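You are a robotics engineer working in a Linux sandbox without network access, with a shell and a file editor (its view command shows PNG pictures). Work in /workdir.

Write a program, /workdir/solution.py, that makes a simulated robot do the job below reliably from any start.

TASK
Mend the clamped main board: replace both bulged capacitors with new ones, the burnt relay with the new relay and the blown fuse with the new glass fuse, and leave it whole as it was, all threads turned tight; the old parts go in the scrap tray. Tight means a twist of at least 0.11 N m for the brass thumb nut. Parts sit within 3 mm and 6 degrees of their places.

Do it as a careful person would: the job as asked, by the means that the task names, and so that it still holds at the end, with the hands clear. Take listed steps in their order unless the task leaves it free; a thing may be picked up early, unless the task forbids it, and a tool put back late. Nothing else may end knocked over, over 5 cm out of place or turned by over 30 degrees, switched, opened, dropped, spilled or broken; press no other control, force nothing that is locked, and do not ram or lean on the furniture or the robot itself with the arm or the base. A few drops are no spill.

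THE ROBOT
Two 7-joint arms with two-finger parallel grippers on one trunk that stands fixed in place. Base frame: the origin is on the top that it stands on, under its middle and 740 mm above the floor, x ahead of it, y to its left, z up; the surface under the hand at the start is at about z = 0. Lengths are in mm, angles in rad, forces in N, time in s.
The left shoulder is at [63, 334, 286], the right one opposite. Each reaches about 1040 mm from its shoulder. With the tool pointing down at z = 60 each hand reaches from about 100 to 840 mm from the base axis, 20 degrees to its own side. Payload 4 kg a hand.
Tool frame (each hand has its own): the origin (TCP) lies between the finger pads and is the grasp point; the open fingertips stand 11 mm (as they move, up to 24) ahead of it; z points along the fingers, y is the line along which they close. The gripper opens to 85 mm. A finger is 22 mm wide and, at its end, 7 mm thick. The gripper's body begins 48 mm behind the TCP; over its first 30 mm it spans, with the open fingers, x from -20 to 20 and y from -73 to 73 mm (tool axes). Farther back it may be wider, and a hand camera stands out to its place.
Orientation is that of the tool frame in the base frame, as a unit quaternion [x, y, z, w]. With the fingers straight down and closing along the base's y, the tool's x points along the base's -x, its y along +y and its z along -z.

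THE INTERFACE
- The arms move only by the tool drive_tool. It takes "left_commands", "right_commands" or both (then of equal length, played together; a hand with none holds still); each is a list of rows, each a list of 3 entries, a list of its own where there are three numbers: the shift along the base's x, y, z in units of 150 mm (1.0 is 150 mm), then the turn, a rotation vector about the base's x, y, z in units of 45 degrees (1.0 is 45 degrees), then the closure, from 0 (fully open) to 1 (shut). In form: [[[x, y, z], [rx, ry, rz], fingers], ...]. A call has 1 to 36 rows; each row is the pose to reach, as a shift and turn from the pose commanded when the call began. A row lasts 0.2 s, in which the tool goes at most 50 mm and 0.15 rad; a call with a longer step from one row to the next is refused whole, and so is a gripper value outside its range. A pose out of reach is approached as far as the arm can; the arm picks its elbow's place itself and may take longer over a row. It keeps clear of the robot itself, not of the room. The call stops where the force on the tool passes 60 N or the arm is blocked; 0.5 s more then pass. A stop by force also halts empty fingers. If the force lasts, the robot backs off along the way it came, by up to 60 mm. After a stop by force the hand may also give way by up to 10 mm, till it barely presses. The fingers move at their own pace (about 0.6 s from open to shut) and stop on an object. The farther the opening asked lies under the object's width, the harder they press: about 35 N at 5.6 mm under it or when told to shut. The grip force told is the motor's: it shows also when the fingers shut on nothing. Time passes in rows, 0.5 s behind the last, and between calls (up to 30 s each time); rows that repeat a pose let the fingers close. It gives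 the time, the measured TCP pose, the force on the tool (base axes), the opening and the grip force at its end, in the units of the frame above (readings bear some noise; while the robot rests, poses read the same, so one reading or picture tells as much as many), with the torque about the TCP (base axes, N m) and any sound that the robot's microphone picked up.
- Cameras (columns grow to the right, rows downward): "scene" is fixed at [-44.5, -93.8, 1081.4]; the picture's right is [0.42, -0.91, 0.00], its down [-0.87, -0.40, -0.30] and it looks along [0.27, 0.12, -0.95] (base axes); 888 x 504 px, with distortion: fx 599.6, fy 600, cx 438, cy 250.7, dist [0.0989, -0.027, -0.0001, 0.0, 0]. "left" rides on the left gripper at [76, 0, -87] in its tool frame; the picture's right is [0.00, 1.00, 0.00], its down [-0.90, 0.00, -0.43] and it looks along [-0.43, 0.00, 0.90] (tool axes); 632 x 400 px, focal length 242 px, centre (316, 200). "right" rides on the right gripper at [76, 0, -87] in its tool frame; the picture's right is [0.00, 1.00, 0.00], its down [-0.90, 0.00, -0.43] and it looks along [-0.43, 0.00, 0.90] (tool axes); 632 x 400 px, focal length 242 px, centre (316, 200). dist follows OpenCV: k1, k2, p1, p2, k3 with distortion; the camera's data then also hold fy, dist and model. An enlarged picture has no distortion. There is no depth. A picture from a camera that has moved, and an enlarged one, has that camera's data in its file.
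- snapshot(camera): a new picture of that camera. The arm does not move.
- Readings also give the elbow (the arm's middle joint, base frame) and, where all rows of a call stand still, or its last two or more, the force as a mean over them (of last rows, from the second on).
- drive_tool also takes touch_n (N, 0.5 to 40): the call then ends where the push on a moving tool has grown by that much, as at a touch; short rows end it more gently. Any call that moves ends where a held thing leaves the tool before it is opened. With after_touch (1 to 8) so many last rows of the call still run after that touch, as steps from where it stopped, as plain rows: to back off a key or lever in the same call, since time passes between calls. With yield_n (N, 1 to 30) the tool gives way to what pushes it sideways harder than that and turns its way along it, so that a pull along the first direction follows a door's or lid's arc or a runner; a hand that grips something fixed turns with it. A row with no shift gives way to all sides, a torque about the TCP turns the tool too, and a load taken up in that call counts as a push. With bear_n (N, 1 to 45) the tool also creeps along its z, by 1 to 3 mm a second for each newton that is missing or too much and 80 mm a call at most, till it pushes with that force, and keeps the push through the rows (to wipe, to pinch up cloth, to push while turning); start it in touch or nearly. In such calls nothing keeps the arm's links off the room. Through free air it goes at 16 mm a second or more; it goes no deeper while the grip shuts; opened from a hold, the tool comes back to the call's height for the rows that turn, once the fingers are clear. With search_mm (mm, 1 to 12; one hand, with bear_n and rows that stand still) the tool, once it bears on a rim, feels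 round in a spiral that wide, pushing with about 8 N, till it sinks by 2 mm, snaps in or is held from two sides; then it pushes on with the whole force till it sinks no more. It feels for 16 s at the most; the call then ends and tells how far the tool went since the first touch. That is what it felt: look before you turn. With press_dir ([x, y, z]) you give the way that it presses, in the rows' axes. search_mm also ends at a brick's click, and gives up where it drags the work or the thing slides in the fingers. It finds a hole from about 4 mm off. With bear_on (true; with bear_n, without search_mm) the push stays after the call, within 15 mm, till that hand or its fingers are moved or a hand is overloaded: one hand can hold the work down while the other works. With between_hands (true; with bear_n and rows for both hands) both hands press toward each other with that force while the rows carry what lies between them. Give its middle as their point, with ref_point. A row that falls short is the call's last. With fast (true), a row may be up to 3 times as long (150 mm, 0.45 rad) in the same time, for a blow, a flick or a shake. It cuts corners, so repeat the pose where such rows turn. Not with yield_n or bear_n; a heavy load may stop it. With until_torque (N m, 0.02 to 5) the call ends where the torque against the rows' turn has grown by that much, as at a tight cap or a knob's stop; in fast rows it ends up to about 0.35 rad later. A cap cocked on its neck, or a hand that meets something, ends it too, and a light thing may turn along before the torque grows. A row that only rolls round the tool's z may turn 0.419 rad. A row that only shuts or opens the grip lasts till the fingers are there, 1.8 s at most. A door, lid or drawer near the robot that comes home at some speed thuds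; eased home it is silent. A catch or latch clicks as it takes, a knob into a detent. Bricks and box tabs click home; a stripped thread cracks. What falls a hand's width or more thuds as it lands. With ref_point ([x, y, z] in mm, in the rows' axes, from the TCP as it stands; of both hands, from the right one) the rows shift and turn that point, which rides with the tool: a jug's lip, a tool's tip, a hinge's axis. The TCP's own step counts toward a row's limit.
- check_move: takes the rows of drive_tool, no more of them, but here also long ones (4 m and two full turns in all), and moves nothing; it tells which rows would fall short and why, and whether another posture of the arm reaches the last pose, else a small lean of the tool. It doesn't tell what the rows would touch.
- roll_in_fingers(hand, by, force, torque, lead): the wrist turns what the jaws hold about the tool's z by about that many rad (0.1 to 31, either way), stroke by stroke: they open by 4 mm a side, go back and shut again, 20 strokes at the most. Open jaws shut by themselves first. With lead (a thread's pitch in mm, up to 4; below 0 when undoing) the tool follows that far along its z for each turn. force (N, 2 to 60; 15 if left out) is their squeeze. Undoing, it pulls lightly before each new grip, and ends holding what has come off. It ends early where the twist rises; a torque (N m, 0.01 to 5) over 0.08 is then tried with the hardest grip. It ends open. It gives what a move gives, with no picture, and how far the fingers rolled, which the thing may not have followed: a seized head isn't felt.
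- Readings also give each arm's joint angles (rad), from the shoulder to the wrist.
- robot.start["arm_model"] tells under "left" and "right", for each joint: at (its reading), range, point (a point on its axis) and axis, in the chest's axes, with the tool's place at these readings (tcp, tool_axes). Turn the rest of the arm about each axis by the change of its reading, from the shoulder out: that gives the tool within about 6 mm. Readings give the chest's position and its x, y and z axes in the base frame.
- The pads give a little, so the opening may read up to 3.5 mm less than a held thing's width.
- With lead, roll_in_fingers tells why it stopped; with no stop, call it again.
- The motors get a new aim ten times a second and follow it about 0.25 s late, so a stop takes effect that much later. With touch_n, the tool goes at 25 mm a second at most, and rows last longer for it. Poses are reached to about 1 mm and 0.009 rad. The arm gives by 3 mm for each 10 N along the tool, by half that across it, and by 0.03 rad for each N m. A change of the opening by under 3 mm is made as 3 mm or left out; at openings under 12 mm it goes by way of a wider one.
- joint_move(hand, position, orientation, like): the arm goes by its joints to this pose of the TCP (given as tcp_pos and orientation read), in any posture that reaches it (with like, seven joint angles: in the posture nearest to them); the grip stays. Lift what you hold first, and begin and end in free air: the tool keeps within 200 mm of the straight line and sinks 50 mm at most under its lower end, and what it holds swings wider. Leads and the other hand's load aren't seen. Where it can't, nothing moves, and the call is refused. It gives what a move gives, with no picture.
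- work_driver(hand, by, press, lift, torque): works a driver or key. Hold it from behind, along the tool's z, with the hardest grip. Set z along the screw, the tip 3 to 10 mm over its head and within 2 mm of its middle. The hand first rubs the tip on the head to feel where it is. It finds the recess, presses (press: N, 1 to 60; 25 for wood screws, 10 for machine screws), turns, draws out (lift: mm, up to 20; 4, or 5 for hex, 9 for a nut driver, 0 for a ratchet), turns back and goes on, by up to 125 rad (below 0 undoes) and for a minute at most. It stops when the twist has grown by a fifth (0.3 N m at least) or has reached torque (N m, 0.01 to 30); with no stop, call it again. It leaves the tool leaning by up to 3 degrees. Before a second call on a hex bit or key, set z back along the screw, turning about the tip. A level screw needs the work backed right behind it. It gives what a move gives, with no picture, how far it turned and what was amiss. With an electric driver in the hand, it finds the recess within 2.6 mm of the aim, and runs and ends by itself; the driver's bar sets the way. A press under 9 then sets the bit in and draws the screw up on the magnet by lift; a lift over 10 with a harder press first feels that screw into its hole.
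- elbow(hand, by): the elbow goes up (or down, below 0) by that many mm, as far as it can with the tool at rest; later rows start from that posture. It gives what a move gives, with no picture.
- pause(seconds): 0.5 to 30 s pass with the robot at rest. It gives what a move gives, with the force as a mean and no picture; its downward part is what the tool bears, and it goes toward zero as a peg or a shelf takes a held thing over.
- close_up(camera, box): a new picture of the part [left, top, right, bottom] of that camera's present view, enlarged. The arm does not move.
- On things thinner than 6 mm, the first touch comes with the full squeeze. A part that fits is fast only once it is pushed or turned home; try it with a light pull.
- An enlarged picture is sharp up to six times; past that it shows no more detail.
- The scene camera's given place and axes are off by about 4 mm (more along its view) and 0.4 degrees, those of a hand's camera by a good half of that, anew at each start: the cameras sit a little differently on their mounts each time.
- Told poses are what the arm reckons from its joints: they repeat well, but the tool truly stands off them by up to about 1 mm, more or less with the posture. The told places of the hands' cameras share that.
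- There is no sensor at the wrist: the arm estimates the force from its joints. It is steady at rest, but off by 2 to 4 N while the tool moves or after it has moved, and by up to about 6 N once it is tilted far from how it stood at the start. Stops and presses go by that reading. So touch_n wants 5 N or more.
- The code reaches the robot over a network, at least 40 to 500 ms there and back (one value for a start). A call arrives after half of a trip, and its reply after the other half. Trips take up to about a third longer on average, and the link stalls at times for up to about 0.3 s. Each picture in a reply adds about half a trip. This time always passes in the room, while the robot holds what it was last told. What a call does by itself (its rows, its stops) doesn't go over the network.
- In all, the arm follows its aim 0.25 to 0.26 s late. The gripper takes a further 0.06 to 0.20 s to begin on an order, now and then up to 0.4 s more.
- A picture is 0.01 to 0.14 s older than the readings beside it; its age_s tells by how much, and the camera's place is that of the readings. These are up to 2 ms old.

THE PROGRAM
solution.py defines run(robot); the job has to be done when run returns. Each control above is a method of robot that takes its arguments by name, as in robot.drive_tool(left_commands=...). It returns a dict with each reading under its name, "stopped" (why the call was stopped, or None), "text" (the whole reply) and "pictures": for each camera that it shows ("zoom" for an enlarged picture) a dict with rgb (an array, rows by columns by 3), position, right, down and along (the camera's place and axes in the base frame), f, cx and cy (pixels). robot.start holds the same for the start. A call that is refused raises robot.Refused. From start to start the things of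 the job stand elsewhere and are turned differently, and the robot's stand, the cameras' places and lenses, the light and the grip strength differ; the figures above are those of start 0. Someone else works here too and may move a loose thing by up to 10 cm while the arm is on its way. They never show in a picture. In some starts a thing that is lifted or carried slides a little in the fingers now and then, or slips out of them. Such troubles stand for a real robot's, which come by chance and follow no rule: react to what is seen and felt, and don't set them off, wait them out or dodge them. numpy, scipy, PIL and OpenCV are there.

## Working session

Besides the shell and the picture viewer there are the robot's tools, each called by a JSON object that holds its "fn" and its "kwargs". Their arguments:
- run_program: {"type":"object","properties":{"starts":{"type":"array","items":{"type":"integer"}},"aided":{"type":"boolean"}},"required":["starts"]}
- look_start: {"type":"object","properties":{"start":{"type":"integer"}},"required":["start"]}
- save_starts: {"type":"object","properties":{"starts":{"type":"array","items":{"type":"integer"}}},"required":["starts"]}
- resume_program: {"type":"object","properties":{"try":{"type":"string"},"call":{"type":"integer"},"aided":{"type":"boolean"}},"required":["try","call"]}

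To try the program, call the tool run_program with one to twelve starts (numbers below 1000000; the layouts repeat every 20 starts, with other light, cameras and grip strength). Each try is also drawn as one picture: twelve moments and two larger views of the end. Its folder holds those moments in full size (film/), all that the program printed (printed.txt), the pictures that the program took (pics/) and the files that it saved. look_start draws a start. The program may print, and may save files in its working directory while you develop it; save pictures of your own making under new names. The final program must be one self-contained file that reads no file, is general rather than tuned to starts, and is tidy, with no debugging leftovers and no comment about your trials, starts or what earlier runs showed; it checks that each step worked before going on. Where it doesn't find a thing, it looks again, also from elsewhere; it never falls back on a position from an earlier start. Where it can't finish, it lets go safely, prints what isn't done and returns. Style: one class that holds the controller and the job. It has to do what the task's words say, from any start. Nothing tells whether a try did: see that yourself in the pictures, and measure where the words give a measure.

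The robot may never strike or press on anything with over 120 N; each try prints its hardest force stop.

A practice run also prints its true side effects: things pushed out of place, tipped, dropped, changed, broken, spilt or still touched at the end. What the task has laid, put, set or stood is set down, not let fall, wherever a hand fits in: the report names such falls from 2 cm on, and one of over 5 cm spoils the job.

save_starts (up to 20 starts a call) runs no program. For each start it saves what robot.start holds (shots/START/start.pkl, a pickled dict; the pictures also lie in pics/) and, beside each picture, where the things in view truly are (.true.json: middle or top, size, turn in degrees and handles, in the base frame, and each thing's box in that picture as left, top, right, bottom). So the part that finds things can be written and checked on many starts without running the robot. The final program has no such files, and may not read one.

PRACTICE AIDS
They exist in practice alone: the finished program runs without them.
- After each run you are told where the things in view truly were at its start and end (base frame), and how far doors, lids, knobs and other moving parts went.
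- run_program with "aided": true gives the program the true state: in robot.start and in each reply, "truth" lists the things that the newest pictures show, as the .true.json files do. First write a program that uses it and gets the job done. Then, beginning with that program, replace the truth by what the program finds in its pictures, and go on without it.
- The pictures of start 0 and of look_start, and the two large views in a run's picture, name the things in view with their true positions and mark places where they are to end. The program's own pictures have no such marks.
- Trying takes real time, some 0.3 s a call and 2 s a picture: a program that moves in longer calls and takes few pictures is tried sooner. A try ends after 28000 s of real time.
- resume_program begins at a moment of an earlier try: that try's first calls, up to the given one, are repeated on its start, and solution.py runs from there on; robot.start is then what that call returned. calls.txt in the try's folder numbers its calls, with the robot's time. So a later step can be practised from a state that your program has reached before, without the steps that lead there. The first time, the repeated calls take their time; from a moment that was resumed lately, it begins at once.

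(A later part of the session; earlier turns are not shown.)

```bash
cd /workdir && wc -l src/*.py && cat src/p0_head.py
```

```text
  229 src/p0_head.py
  447 src/p1_motion.py
  370 src/p2_vision.py
  204 src/p2x_finding.py
  287 src/p3_handling.py
  133 src/p4_job.py
 1670 total
"""Mend the clamped main board with two arms and their hand cameras.

Lengths are in mm, forces in N. A pose is a 4 x 4 matrix in the base frame.
The board's frame lies on the bench under the middle of the shield cover, with y along the cover.
A part's frame lies in the middle of its underside, with z up and its stripe or triangle toward -x.
"""
from itertools import product

import cv2
import numpy as np
from scipy.optimize import least_squares
from scipy.spatial.transform import Rotation

LEFT, RIGHT = "left", "right"
OTHER = {LEFT: RIGHT, RIGHT: LEFT}
DOWN = np.diag([-1.0, 1.0, -1.0, 1.0])
RESTING = (0.1, 0.0, 1.55, 0.0, 1.49)  # joints 2 to 6 of an arm that waits
FAR = 40.0  # gaps wider than this all count the same

# The board's drawing, in the board's frame.
BOARD_TOP = 35.5
COVER_TOP = 83.3
STUD_TOP = 90.0
STUDS = (89.0, -89.0)
CAPACITOR_SOCKETS = (54.0, 18.0, -18.0)
RELAY_SOCKET = -54.0
FUSE_SEAT = (-49.0, 0.0, 46.0)
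SPARE_FUSE = (-85.5, 2.5, 31.0)  # in the foam's frame
THREAD_PITCH = 0.8

# Half extents along x and y, corner radius and height of each part's body.
BODIES = {
    "capacitor": (11.0, 11.0, 11.0, 40.0),
    "relay": (14.0, 7.0, 0.0, 26.0),
    "fuse": (3.15, 3.15, 3.15, 32.0),
    "nut": (9.2, 9.2, 9.2, 14.0),
    "cover": (26.0, 102.0, 0.0, 47.5),
    "tray": (75.0, 60.0, 12.0, 28.0),
    "foam": (108.5, 26.5, 0.0, 20.0),
}
PINS = {"capacitor": ((-5, 0), (5, 0)), "relay": ((-8, -4), (-8, 4), (8, 0))}
HOLES = {"capacitor": (3.0, 3.0), "relay": (4.6, 2.4)}
PIN_LENGTH = 6.0
FOOT_GRIP = {"capacitor": 14.0, "relay": 10.0}  # how much of a body the fingers cover from below
TOP_GRIP = {"capacitor": 20.0, "relay": 13.0}  # and from above
HOVER = 55.0
DOT_PITCH = np.array([6.667, 6.643])  # of the 6 x 21 dots on the cover

# Each colour's hue among log(red / green) and log(blue / green), and the saturations where it begins and is full.
COLOURS = {"board": (-43, 0.08, 0.25), "foam": (17, 0.1, 0.2), "tray": (-1, 0.35, 0.6),
           "capacitor": (110, 0.16, 0.34), "relay": (-71, 0.2, 0.45), "nut": (-76, 0.12, 0.34)}

# The board seen from above: colour, height, then x from, x to, y from, y to and weight of each patch.
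BOARD_PATTERN = [
    ("board", 36, [(-85, 168, -132, 132, -1), (-65, 148, -112, 112, 1), (-30, 30, -104, 104, 0)]),
    ("board", 83, [(-45, 45, -100, 100, 1), (-26, 26, -100, 100, -2)]),
    ("nut", 95, [(-8, 8, 81, 97, 10), (-8, 8, -97, -81, 10)]),
]

LEAFLET = (210.0, 298.0, 27.0)  # half its width, the length of its face and how far that leans back
LAMP = (90, 310, -610, -490, 765, 1200)

# What stands fixed round the board: x from, x to, y from, y to, height.
FIXTURES = {
    "board": [(-66, 148, -140, 114, 36), (-21, 103, -149, -137, 42), (-21, 103, 112, 123, 42),
              (-21, 103, -170, -147, 8), (-21, 103, 121, 145, 8), (-59, -48, -122, -90, 47),
              (36, 146, -130, 105, 40), (52, 146, -130, 105, 54)],
    "tall parts": [(68, 142, -122, 97, 98)],
    "clips": [(-56, -42, -18, -10, 50), (-56, -42, 10, 18, 50)],
    "walls": [(435, 900, -900, 1500, 2000), (-900, 900, -900, -610, 2000)],
    "next bench": [(-100, 435, 395, 700, 90), (225, 435, 375, 900, 275), (-300, 435, 640, 1500, 330)],
}


def pose(place=(0, 0, 0), axes=np.eye(3)):
    frame = np.eye(4)
    frame[:3, :3], frame[:3, 3] = axes, place
    return frame


def shift(x=0.0, y=0.0, z=0.0):
    return pose((x, y, z))


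def turn(axis, degrees):
    frame = np.eye(4)
    i, j = {"x": (1, 2), "y": (2, 0), "z": (0, 1)}[axis]
    cos, sin = np.cos(np.radians(degrees)), np.sin(np.radians(degrees))
    frame[i, i], frame[i, j], frame[j, i], frame[j, j] = cos, -sin, sin, cos
    return frame


def twist(six):
    """The pose that is shifted by the first three numbers and turned by the last three."""
    return pose(six[:3], Rotation.from_rotvec(six[3:]).as_matrix())


def inverse(frame):
    return np.linalg.inv(frame)


def carry(frame, points):
    """Points of a frame (or of a stack of frames) in the frame's parent."""
    return np.asarray(points, float) @ np.swapaxes(frame[..., :3, :3], -1, -2) + (
        frame[:3, 3] if frame.ndim == 2 else frame[..., None, :3, 3])


def difference(start, goal):
    """The shift and the rotation vector that lead from one pose (or stack of poses) to another."""
    rotation = goal[..., :3, :3] @ np.swapaxes(start[..., :3, :3], -1, -2)
    return goal[..., :3, 3] - start[..., :3, 3], Rotation.from_matrix(rotation).as_rotvec()


def norm(vectors):
    return np.linalg.norm(vectors, axis=-1)


def unit(vectors):
    return vectors / np.maximum(norm(vectors), 1e-9)[..., None]


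def solid(frame, x0, x1, y0, y1, z0, z1, radius=0.0):
    """A box in a frame, its upright edges rounded by the radius."""
    half = np.array([(x1 - x0) / 2 - radius, (y1 - y0) / 2 - radius, (z1 - z0) / 2])
    return frame @ shift((x0 + x1) / 2, (y0 + y1) / 2, (z0 + z1) / 2), half, radius


def fingertip(width):
    """How far the fingertips stand ahead of the TCP at this opening."""
    return 23.7 - 0.9 * (57.2 - np.sqrt(57.2 ** 2 - (width / 2 - 4.7) ** 2))


def sample(image, pixels):
    """An image's values at a grid of pixels; zero outside."""
    pixels = np.clip(pixels, -9, 9000).astype(np.float32)
    return cv2.remap(image, pixels[..., 0], pixels[..., 1], cv2.INTER_LINEAR)


def blur(image, radius):
    return cv2.GaussianBlur(image, (0, 0), radius)


def lattice(xs, ys, z=0.0):
    return np.stack(np.broadcast_arrays(np.asarray(xs, float)[:, None], ys, z), axis=-1)


def kind_of(name):
    return name.split()[-1]


def middle_of(name, frame):
    return carry(frame, (0, 0, BODIES[kind_of(name)][3] / 2))


def corners_of(name, frame, spare=0.0):
    half_x, half_y, _, height = BODIES[kind_of(name)]
    return carry(frame, rings(half_x + spare, half_y + spare, 0, -spare, height + spare))


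def rings(half_x, half_y, radius, *heights):
    """The corners of a rounded rectangle at some heights."""
    angles = np.radians(np.arange(5, 360, 10))
    around = np.c_[np.cos(angles), np.sin(angles)]
    ring = np.unique(np.sign(around) * (half_x - radius, half_y - radius) + radius * around, axis=0)
    return np.array([(*corner, z) for z in heights for corner in ring])


def sleeve_print():
    """The white print on a capacitor: a row for each degree round it, two columns for each mm of its height."""
    white = np.zeros((360, 80), np.float32)
    white[145:215] = 1
    for start in (14, 35, 56):
        white[172:188, start:start + 11] = 0
    for word, start, end in (("150uF", 10, 41), ("400V", 44, 70)):
        sheet = cv2.putText(np.zeros((120, 500), np.uint8), word, (20, 100), cv2.FONT_HERSHEY_SIMPLEX, 3, 255, 13)
        x, y, width, height = cv2.boundingRect(sheet)
        letters = cv2.resize(sheet[y:y + height, x:x + width], (end - start, 21), interpolation=cv2.INTER_AREA)
        white[73:94, start:end] = white[266:287, start:end] = letters / 255
    return blur(white, 0.8)


SLEEVE = sleeve_print()

# Each thing's convex pieces and flat marks: their corners, the way a mark faces, and whether the thing's colour
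# lies inside (1) or outside (-1) of their edges.
UP = np.array([0.0, 0.0, 1.0])
SHAPES = {
    "capacitor": [(np.vstack([rings(11, 11, 11, 0.6, 39.4), rings(10.4, 10.4, 10.4, 0, 40)]), None, 1),
                  (rings(9.1, 9.1, 9.1, 40), UP, -1)],
    "relay": [(rings(14, 7, 0.8, 0.2, 25.8), None, 1),
              (np.array([(-11.2, 0, 26), (-4.6, 4.4, 26), (-4.6, -4.4, 26)]), UP, -1)],
    "nut": [(rings(9.1, 9.1, 9.1, 0, 14), None, 1), (rings(9.1, 9.1, 9.1, 14), UP, 0),
            (rings(2.7, 2.7, 2.7, 14), UP, 0)],
    "fuse": [(rings(3.15, 3.15, 3.15, 0, 32), None, 0), (rings(3.0, 3.0, 3.0, 6.4, 25.6), None, 0)],
    "tray": [(rings(75, 60, 12, 0, 28), None, 1)],
    "foam": [(rings(108.5, 26.5, 0, 0, 20), None, 1)],
}


class NoWay(RuntimeError):
    """No collision-free way was found, and nothing has been touched."""


class Mender:
    def __init__(self, robot):
        self.robot = robot
        self.now = dict(robot.start)
        self.random = np.random.default_rng(0)
        self.arms = {hand: self.read_arm(hand) for hand in OTHER}
        self.aim = {hand: self.tool(hand) for hand in OTHER}
        self.closure = {hand: 0.0 for hand in OTHER}
        self.held = {hand: None for hand in OTHER}  # name, and pose in the tool's frame
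        self.grip_width = {hand: 0.0 for hand in OTHER}
        self.mount = {hand: inverse(self.tool(hand)) @ self.told_camera(robot.start["pictures"][hand])
                      for hand in OTHER}
        self.mount_error = {hand: np.eye(4) for hand in OTHER}
        self.cast = {camera: self.colour_cast(picture) for camera, picture in robot.start["pictures"].items()}
        self.board = None
        self.seats = {}  # where each of the board's parts belongs
        self.things = {}  # the pose of each part that is not in a hand
        self.astray = set()  # parts that have to be looked for
        self.worn = set()  # parts that are to be scrapped
        self.solids = {
            "bench": [solid(np.eye(4), -2000, 2000, -2000, 2000, -500, 0)],
            "trunk": [solid(np.eye(4), -50, 50, -50, 50, 0, 106, 50),
                      solid(np.eye(4), -120, 83, -26, 26, 0, 108),
                      solid(shift(z=104) @ turn("y", -14), -24, 24, -24, 24, 0, 700, 24),
                      solid(np.eye(4), -320, -20, -120, 120, 640, 950)],
        }
```

```bash
cd /workdir && cat src/p1_motion.py
```

```text
    # ---------------------------------------------------------------- readings

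    def call(self, control, **arguments):
        reply = getattr(self.robot, control)(**arguments)
        self.now.update(reply)
        return reply

    def tool(self, hand):
        return pose(self.now[hand + "_tcp_pos"], Rotation.from_quat(self.now[hand + "_orientation"]).as_matrix())

    def joints(self, hand):
        return np.array(self.now[hand + "_joint angles"], float)

    def opening(self, hand):
        return float(self.now[hand + "_opening"])

    def force(self, hand):
        return np.array(self.now[hand + "_wrist_force"], float)

    def heard(self, *sounds):
        lines = [line for line in self.now["text"].splitlines() if "heard" in line]
        return any(sound in line for line in lines for sound in sounds)

    # ---------------------------------------------------------------- kinematics

    def read_arm(self, hand):
        model, chest = self.robot.start["arm_model"][hand], np.array(self.robot.start["chest position"])
        axes = unit(np.array(model["axis"], float))
        cross = np.cross(axes[:, None], -np.eye(3))
        tool_axes = Rotation.from_matrix(np.array(model["tool_axes"]).T).as_matrix()
        return {"at": np.array(model["at"]), "range": np.array(model["range"]), "axes": axes, "cross": cross,
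                "points": np.array(model["point"]) + chest, "tool": pose(np.array(model["tcp"]) + chest, tool_axes)}

    def forward(self, hand, joints):
        """Tool poses, joint points and joint axes for a stack of postures."""
        arm = self.arms[hand]
        angles = (joints - arm["at"])[:, :, None, None]
        steps = np.eye(3) + np.sin(angles) * arm["cross"] + (1 - np.cos(angles)) * (arm["cross"] @ arm["cross"])
        frames = np.tile(np.eye(4), (len(joints), 1, 1))
        points, axes = np.empty((2, len(joints), 7, 3))
        for i, (point, axis) in enumerate(zip(arm["points"], arm["axes"])):
            points[:, i] = frames[:, :3, :3] @ point + frames[:, :3, 3]
            axes[:, i] = frames[:, :3, :3] @ axis
            frames[:, :3, :3] = frames[:, :3, :3] @ steps[:, i]
            frames[:, :3, 3] = points[:, i] - frames[:, :3, :3] @ point
        return frames @ arm["tool"], points, axes

    def converge(self, hand, joints, goals, rounds, inset=0.0):
        """Least-norm steps toward the goals, as the arm takes them; also how well each posture serves."""
        low, high = self.arms[hand]["range"].T
        for _ in range(rounds):
            tools, points, axes = self.forward(hand, joints)
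            way, rotation = difference(tools, goals)
            error = np.hstack([way / 300, rotation])
            jacobian = np.concatenate([np.cross(axes, tools[:, None, :3, 3] - points) / 300, axes], axis=2)
            square = jacobian.transpose(0, 2, 1) @ jacobian
            damping = 1e-5 + 0.02 * (error ** 2).sum(axis=1)[:, None, None]
            step = (jacobian @ np.linalg.solve(square + damping * np.eye(6), error[..., None]))[..., 0]
            step *= np.minimum(1, 0.5 / np.maximum(np.abs(step).max(axis=1), 1e-9))[:, None]
            joints = np.clip(joints + step, low + inset, high - inset)
        ease = np.minimum(np.sqrt(np.abs(np.linalg.eigvalsh(square)[:, 0])),
                          2 * np.minimum(joints - low, high - joints).min(axis=1))
        return joints, np.where(norm(error) < 0.004, ease, 0.0)

    @staticmethod
    def fill_in(tracks):
        """Tracks of poses with the straight ways between them filled in."""
        filled = [tracks[:, 0]]
        for start, goal in zip(tracks.swapaxes(0, 1), tracks.swapaxes(0, 1)[1:]):
            way, rotation = difference(start, goal)
            count = int(np.ceil(max(norm(way).max() / 14, norm(rotation).max() / 0.2, 1)))
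            for share in np.arange(1, count + 1) / count:
                step = start.copy()
                step[:, :3, :3] = Rotation.from_rotvec(rotation * share).as_matrix() @ start[:, :3, :3]
                step[:, :3, 3] += way * share
                filled.append(step)
        return np.stack(filled, axis=1)

    def follow(self, hand, joints, tracks):
        """The postures that the arm passes along filled-in tracks, and the least ease on the way."""
        passed, least = [], np.ones(len(joints))
        for goals in tracks.swapaxes(0, 1):
            joints, ease = self.converge(hand, joints, goals, 3)
            passed.append(joints)
            least = np.minimum(least, ease)
        return np.stack(passed, axis=1), least

    # ---------------------------------------------------------------- clearance

    @staticmethod
    def hand_shape(width):
        """Balls (x, y, z, radius) that cover the gripper, camera and wrist, in the tool's frame."""
        half, tip, shut = width / 2, fingertip(width), 1 - width / 85
        finger = [(x, half + y, tip, 0) for x in (-11, 0, 11) for y in (0, 6.6)]
        finger += [(x, half + 3.3, tip - back, 3.4) for x in (-8, 8) for back in (4, 12, 21, 30)]
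        finger += [(x, half + 10, tip - back, 3.7) for x in (-4, 4) for back in (10, 17, 24, 31)]
        finger += [(x, half + y, tip - back, 6.5) for x in (-8, 8) for y, back in ((9, 41), (17, 46), (25.5, 50))]
        finger += [(x, half + 7, tip - 58, 8) for x in (-13, 13)]
        knuckle, elbow = np.array([half + 25.5, tip - 50]), np.array([65 - 8 * shut, 22 * shut - 86])
        finger += [(x, *(knuckle + (elbow - knuckle) * share), 9) for x in (-7, 7) for share in (0.33, 0.67, 1)]
        finger += [(0, 21, -75, 26), (62, 24, -153, 31)]
        middle = [(83, 0, -98, 26), (55, 0, -115, 15), (-42, 0, -104, 31), (0, 0, -112, 44), (0, 0, -150, 47),
                  (0, 0, -190, 47), (0, 0, -230, 47), (0, 0, -270, 56), (0, 0, -309, 68)]
        return np.vstack([finger, np.array(finger) * [1, -1, 1, 1], middle])

    @staticmethod
    def part_shape(name):
        """Balls that cover a part, in its own frame."""
        half_x, half_y, _, height = BODIES[kind_of(name)]
        radius = min(half_x, half_y, height / 2, 13)
        low = radius - PIN_LENGTH * (kind_of(name) in PINS)
        spans = ((radius - half_x, half_x - radius), (radius - half_y, half_y - radius), (low, height - radius))
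        counts = [int(np.ceil((b - a) / (1.6 * radius))) + 1 for a, b in spans]
        centres = list(product(*(np.linspace(*span, count) for span, count in zip(spans, counts))))
        return np.c_[centres, np.full(len(centres), 1.25 * radius)]

    def load_shape(self, hand):
        """Balls that cover what the hand holds, in the tool's frame."""
        if not self.held[hand]:
            return np.zeros((0, 4))
        name, grip = self.held[hand]
        return self.placed(self.part_shape(name), grip)

    @staticmethod
    def placed(shape, frames):
        centres = carry(frames, shape[:, :3])
        return np.concatenate([centres, np.broadcast_to(shape[:, 3:], centres.shape[:-1] + (1,))], axis=-1)

    @staticmethod
    def arm_shape(points):
        """Balls over the column (4), the upper arm (7) and the forearm (4) for stacks of joint points."""
        shoulder, elbow, wrist = points[:, 1], points[:, 3], points[:, 5]
        centres = [points[:, 0] * [1, 1, 0] + [0, 0, z] for z in (25, 85, 145, 205)]
        centres += [shoulder + (elbow - shoulder) * share for share in (0, 0.17, 0.33, 0.5, 0.67, 0.83, 1)]
        centres += [elbow + (wrist - elbow) * share for share in (0.2, 0.4, 0.6, 0.8)]
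        radii = np.array([58, 58, 58, 64, 80, 76, 68, 64, 68, 78, 86, 78, 66, 60, 66], float)
        return np.concatenate([np.stack(centres, axis=1), np.tile(radii[:, None], (len(points), 1, 1))], axis=2)

    def body(self, hand, joints=None, width=None):
        """Balls over a whole arm, as it stands or in the given posture."""
        tools, points, _ = self.forward(hand, np.array([self.joints(hand) if joints is None else joints]))
        shape = self.hand_shape(self.opening(hand) if width is None else width)
        if joints is None:
            shape = np.vstack([shape, self.load_shape(hand)])
        return np.vstack([self.arm_shape(points)[0], self.placed(shape, tools[0])])

    def obstacles(self, skip=()):
        found = [each for name, solids in self.solids.items() if name not in skip for each in solids]
        for name, frame in self.things.items():
            if name not in skip and name not in self.astray:
                half_x, half_y, radius, height = BODIES[kind_of(name)]
                if name == "tray":
                    found += [solid(frame, side * half_x - 2.5, side * half_x + 2.5, -half_y, half_y, 0, height)
                              for side in (0.98, -0.98)]
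                    found += [solid(frame, -half_x, half_x, side * half_y - 2.5, side * half_y + 2.5, 0, height)
                              for side in (0.98, -0.98)]
                    height = 4
                found.append(solid(frame, -half_x, half_x, -half_y, half_y, 0, height, radius))
        return found

    def gaps(self, balls, skip=(), others=None):
        """The distance from each ball to the nearest obstacle or other ball."""
        centres, radii = balls[..., :3].reshape(-1, 3), balls[..., 3].reshape(-1)
        gaps = np.full(len(radii), FAR)
        low, high = (centres - radii[:, None] - FAR).T.copy(), (centres + radii[:, None] + FAR).T.copy()

        def near(middle, reach):
            close = (low[2] < middle[2] + reach[2]) & (high[2] > middle[2] - reach[2])
            for axis in (0, 1):
                close &= (low[axis] < middle[axis] + reach[axis]) & (high[axis] > middle[axis] - reach[axis])
            return np.flatnonzero(close)

        for frame, half, radius in self.obstacles(skip):
            which = near(frame[:3, 3], np.abs(frame[:3, :3]) @ half + radius)
            if len(which):
                x, y, z = (np.abs((centres[which] - frame[:3, 3]) @ frame[:3, :3]) - half).T
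                flat = np.hypot(np.maximum(x, 0), np.maximum(y, 0)) + np.minimum(np.maximum(x, y), 0) - radius
                gap = np.hypot(np.maximum(flat, 0), np.maximum(z, 0)) + np.minimum(np.maximum(flat, z), 0)
                gaps[which] = np.minimum(gaps[which], gap - radii[which])
        for group in [] if others is None else np.array_split(others, 1 + len(others) // 14):
            first, last = (group[:, :3] - group[:, 3:]).min(axis=0), (group[:, :3] + group[:, 3:]).max(axis=0)
            which = near((first + last) / 2, (last - first) / 2)
            if len(which):
                gap = (norm(centres[which, None] - group[:, :3]) - group[:, 3]).min(axis=1)
                gaps[which] = np.minimum(gaps[which], gap - radii[which])
        return gaps.reshape(balls.shape[:-1])

    def arm_gaps(self, hand, joints, shape, others):
        """The gap of the arm's links to everything, the hand included, for a stack of postures."""
        tools, points, _ = self.forward(hand, joints)
        links = self.arm_shape(points)
        outer = self.placed(shape[shape[:, 3] > 8.5], tools)
        inner = norm(outer[:, :, None, :3] - links[:, None, :8, :3]) - outer[:, :, None, 3] - links[:, None, :8, 3]
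        return np.minimum(self.gaps(links[:, 5:], others=others).min(axis=1), inner.min(axis=(1, 2))), tools

    # ---------------------------------------------------------------- planning

    def rank(self, hand, options, width, skip, others, slack):
        """Of options (cost, poses): those in reach that leave the hand room, best first; all costs; all tracks."""
        if not options:
            return np.zeros(0, int), None, None
        shape = self.hand_shape(self.opening(hand) if width is None else width)
        tracks = self.fill_in(np.array([poses for _, poses in options]))
        room = self.gaps(self.placed(shape, tracks), skip, others)
        costs = np.array([cost for cost, _ in options], float)
        costs += 0.15 * np.maximum(0, 10 - room[:, :, shape[:, 3] > 6].min(axis=(1, 2)))
        room = room.min(axis=(1, 2))
        if self.held[hand]:
            load = self.placed(self.load_shape(hand), tracks[:, 0])
            room = np.minimum(room, self.gaps(load, skip, others).min(axis=1))
        spans = norm(carry(tracks, [(0, 0, -309)])[:, :, 0] - self.arms[hand]["points"][1])
        usable = np.flatnonzero((room >= slack) & (spans.max(axis=1) < 730) & (spans.min(axis=1) > 250))
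        return usable[np.argsort(costs[usable], kind="stable")], costs, tracks

    @staticmethod
    def strain(ease, gap):
        return 0.06 * np.maximum(0, 30 - gap) + 8 * np.maximum(0, 0.3 - ease)

    def postures(self, hand, options, width=None, skip=(), others=None, slack=0.5, batches=8):
        """For options (cost, poses), yields the index and first and last posture of those that work, best first."""
        shape = self.hand_shape(self.opening(hand) if width is None else width)
        others = self.body(OTHER[hand]) if others is None else others
        usable, costs, tracks = self.rank(hand, options, width, skip, others, slack)
        low, high = self.arms[hand]["range"].T
        for first in range(0, min(len(usable), 10 * batches), 10):
            which = np.repeat(usable[first:first + 10], 24)
            seeds = self.random.uniform(low, high, (len(which), 7))
            seeds[:, 1] = np.abs(seeds[:, 1]) / 2
            seeds[::3] = self.joints(hand) + self.random.normal(0, 0.5, (len(seeds[::3]), 7))
            seeds[::24] = self.joints(hand)
            joints, ease = self.converge(hand, seeds, tracks[which, 0], 40, inset=0.08)
            which, joints = which[ease > 0.08], joints[ease > 0.08]
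            if not len(which):
                continue
            passed, ease = self.follow(hand, joints, tracks[which])
            gap = self.arm_gaps(hand, passed.reshape(-1, 7), shape, others)[0].reshape(len(which), -1).min(axis=1)
            travel = np.abs(joints - self.joints(hand)) * [1.5, 1.5, 1.2, 1.2, 0.8, 0.8, 0.4]
            wound = (passed[:, [0, -1]] ** 2 @ [0.05, 0.1, 0.15, 0, 0.15, 0, 0.12]).mean(axis=1)
            total = costs[which] + 0.3 * norm(travel) + wound + self.strain(ease, gap)
            for i in [i for i in np.argsort(total) if ease[i] > 0.08 and gap[i] > 0][:6]:
                yield which[i], passed[i, 0], passed[i, -1]

    def route(self, hand, goal):
        """Postures that lead from the present one to the goal without touching anything, or None."""
        start, others = self.joints(hand), self.body(OTHER[hand])
        shape = np.vstack([self.hand_shape(self.opening(hand)), self.load_shape(hand)])
        ends = np.array([start, goal])

        def room(joints):
            gap, tools = self.arm_gaps(hand, joints, shape, others)
            return np.minimum(gap, self.gaps(self.placed(shape, tools), others=others).min(axis=1))

        spare = room(ends) - 1

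        def free(a, b):
            stride = np.abs(b - a) @ [700, 700, 500, 500, 300, 300, 110]
            joints = np.linspace(a, b, int(stride / 24) + 3)
            wanted = np.minimum(14, (spare + 25 * norm(joints[:, None] - ends)).min(axis=1))
            return all((room(joints[part]) >= wanted[part]).all() for part in (slice(2, None, 5), slice(None)))

        if free(start, goal):
            return [goal]
        tools = self.forward(hand, ends)[0]
        for rise in (40, 90, 160, 260):
            raised = tools.copy()
            raised[:, 2, 3] = np.maximum(tools[:, 2, 3], tools[:, 2, 3].min() + rise)
            path = [start, *self.converge(hand, ends, raised, 15, inset=0.05)[0], goal]
            if all(free(a, b) for a, b in zip(path, path[1:])):
                return self.shortened(path, free)
        path = self.grow_trees(hand, start, goal, free)
        return path and self.shortened(path, free)

    def grow_trees(self, hand, start, goal, free):
        """Grows random trees of postures from both ends till they meet."""
        low, high = self.arms[hand]["range"].T
        trees = ([[start]], [[goal]])

        def nearest(tree, joints):
            return tree[np.argmin([norm(branch[-1] - joints) for branch in tree])]

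        for attempt in range(500):
            side = attempt % 2
            centre = start + (goal - start) * self.random.uniform()
            wish = np.clip(centre + self.random.normal(0, 0.3 + attempt / 400, 7), low + 0.2, high - 0.2)
            branch = nearest(trees[side], wish)
            tip = branch[-1] + (wish - branch[-1]) * min(1, self.random.uniform(0.2, 1) / norm(wish - branch[-1]))
            if free(branch[-1], tip):
                trees[side].append(branch + [tip])
                facing = nearest(trees[1 - side], tip)
                if free(tip, facing[-1]):
                    path = branch + [tip] + facing[::-1]
                    return path[::-1] if side else path
        return None

    @staticmethod
    def shortened(path, free):
        kept, at = [], 0
        while at < len(path) - 1:
            at = next(to for to in range(len(path) - 1, at, -1) if to == at + 1 or free(path[at], path[to]))
            kept.append(path[at])
        return kept

    # ---------------------------------------------------------------- moving

    def swing(self, hand, goal, splits=2):
        """Goes straight in joint space, in pieces short enough for the tool to keep near a line."""
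        start = self.joints(hand)
        tools = self.forward(hand, np.linspace(start, goal, 13))[0]
        places = tools[:, :3, 3]
        bulge = norm(places - np.linspace(places[0], places[-1], 13)).max()
        if bulge > 110 or places[:, 2].min() < min(places[0, 2], places[-1, 2]) - 30:
            return self.swing(hand, (start + goal) / 2, splits) and self.swing(hand, goal, splits)
        try:
            self.call("joint_move", hand=hand, position=places[-1].tolist(), like=goal.tolist(),
                      orientation=Rotation.from_matrix(tools[-1, :3, :3]).as_quat().tolist())
        except self.robot.Refused:
            if np.abs(goal - start).max() < 0.3:
                self.glide(hand, tools[-1])
                return True
            return splits > 0 and self.swing(hand, (start + goal) / 2, splits - 1) and self.swing(hand, goal, splits - 1)
        self.aim[hand] = self.tool(hand) if self.now["stopped"] else tools[-1]
        self.check_hold(hand)
        if self.now["stopped"]:
            raise RuntimeError(f"the {hand} arm was held up: {self.now['stopped']}")
        return np.abs(self.joints(hand) - goal).max() < 0.25

    def travel(self, hand, goal):
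        """Takes the arm to a posture along a free route; tells whether it got there."""
        for _ in range(2):
            if np.abs(goal - self.joints(hand)).max() < 0.004:
                return True
            path = self.route(hand, goal)
            if not path:
                break
            if all(self.swing(hand, joints) for joints in path):
                return True
        return False

    def convey(self, hand, options, width, skip, slack):
        """Carries a part to one of the options along straight lines, as low as is clear; returns its poses or None."""
        others, here = self.body(OTHER[hand]), self.aim[hand]
        shape = np.vstack([self.hand_shape(self.opening(hand)), self.load_shape(hand)])
        ranked = self.rank(hand, options, width, skip, others, slack)[0][:40]
        spare = self.gaps(self.placed(shape, here), others=others).min() - 1
        found = []
        for rise in (0, 15, 35, 60, 100, 150):
            if not len(ranked) or len(found) > 3:
                break
            firsts = np.array([options[index][1][0] for index in ranked])
            ways = np.stack([np.broadcast_to(here, firsts.shape)] * 2 + [firsts] * 2, axis=1)
            ways[:, 1:3, 2, 3] += rise
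            ways[:, 1, 2, 3] = np.maximum(ways[:, 1, 2, 3], ways[:, 2, 2, 3])
            if rise > 15:
                ways[:, 2, 2, 3] = np.maximum(ways[:, 2, 2, 3], ways[:, 1, 2, 3] - rise)
            tracks = self.fill_in(ways)
            room = self.gaps(self.placed(shape, tracks), others=others).min(axis=2)
            places = tracks[:, :, :3, 3]
            wanted = np.minimum(spare + 0.1 * norm(places - places[:, :1]),
                                room[:, -1:] - 1 + 0.1 * norm(places - places[:, -1:]))
            clear = np.flatnonzero((room >= np.minimum(wanted, 9)).all(axis=1))
            if not len(clear):
                continue
            ends = self.fill_in(np.array([options[index][1] for index in ranked[clear]]))
            passed, ease = self.follow(hand, np.tile(self.joints(hand), (len(clear), 1)),
                                       np.concatenate([tracks[clear], ends], axis=1))
            gap = self.arm_gaps(hand, passed.reshape(-1, 7), shape, others)[0].reshape(len(clear), -1).min(axis=1)
            found += [(options[ranked[i]][0] + rise / 40 + self.strain(ease[k], gap[k]), ranked[i], ways[i])
                      for k, i in enumerate(clear) if ease[k] > 0.12 and gap[k] > 0]
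        if not found:
            return None
        _, index, way = min(found, key=lambda each: each[0])
        for step in way[1:]:
            if self.apart(self.aim[hand], step) > 0.5:
                self.glide(hand, step)
        return options[index][1]

    def approach(self, hand, options, width=None, skip=(), slack=0.5):
        """Goes to the first pose of the best option whose poses can all be driven; returns that option's poses."""
        poses = self.convey(hand, options, width, skip, slack) if self.held[hand] else None
        if poses:
            return poses
        for tried, (index, joints, _) in enumerate(self.postures(hand, options, width, skip, slack=slack)):
            if self.travel(hand, joints):
                return options[index][1]
            if tried >= 5:
                break
        raise NoWay(f"the {hand} hand has no free way")

    def play(self, hand, way, rotation, count, dwell=0, **options):
        """Shifts and turns the tool evenly over so many rows, then dwells."""
        shares = np.minimum(np.arange(1, count + dwell + 1) / count, 1)
        rows = [[(way * share / 150).tolist(), (rotation * share / (np.pi / 4)).tolist(), self.closure[hand]]
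                for share in shares]
        self.call("drive_tool", **{hand + "_commands": rows}, **options)
        aim = self.aim[hand]
        self.aim[hand] = pose(aim[:3, 3] + way, Rotation.from_rotvec(rotation).as_matrix() @ aim[:3, :3])
        if self.now["stopped"]:
            self.aim[hand] = self.tool(hand)
        self.check_hold(hand)

    def drive(self, hand, goal, pace=25.0, dwell=0, **options):
        """Goes straight to a pose, by at most pace mm a row."""
        way, rotation = difference(self.aim[hand], goal)
        count = int(np.clip(np.ceil(max(norm(way) / pace, norm(rotation) / 0.12)), 1, 36 - dwell))
        self.play(hand, way, rotation, count, dwell, **options)

    def glide(self, hand, goal, pace=25.0):
        """Goes straight through free air and makes sure that the tool got there."""
        for _ in range(2):
            self.drive(hand, goal, pace)
            way, rotation = difference(self.tool(hand), goal)
            if self.now["stopped"]:
                break
            if norm(way) < 2.5 and norm(rotation) < 0.04:
                return
            self.aim[hand] = self.tool(hand)
        raise RuntimeError(f"the {hand} hand was held up: {self.now['stopped']}")

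    def settle(self, hand, goal, within=0.25):
        """Trims the aim until the measured pose is on the goal."""
        for _ in range(4):
            way, rotation = difference(self.tool(hand), goal)
            if norm(way) < within and norm(rotation) < within / 50:
                break
            self.play(hand, way, rotation, 1 + int(max(norm(way) / 10, norm(rotation) / 0.1)), 1)

    def set_fingers(self, hand, width):
        self.closure[hand] = float(np.clip(1 - width / 85, 0, 1))
        self.play(hand, np.zeros(3), np.zeros(3), 1)

    def check_hold(self, hand):
        if self.held[hand] and self.opening(hand) < self.grip_width[hand] - 3:
            name = self.let_go(hand)
            self.astray.add(name)
            raise RuntimeError(f"the {name} slipped out of the {hand} hand")

    def let_go(self, hand):
        """Notes that the hand no longer has its part."""
        (name, grip), self.held[hand] = self.held[hand], None
        self.things[name] = self.tool(hand) @ grip
        return name

    @staticmethod
    def apart(first, second):
        way, rotation = difference(first, second)
        return norm(way) + 30 * norm(rotation)
```

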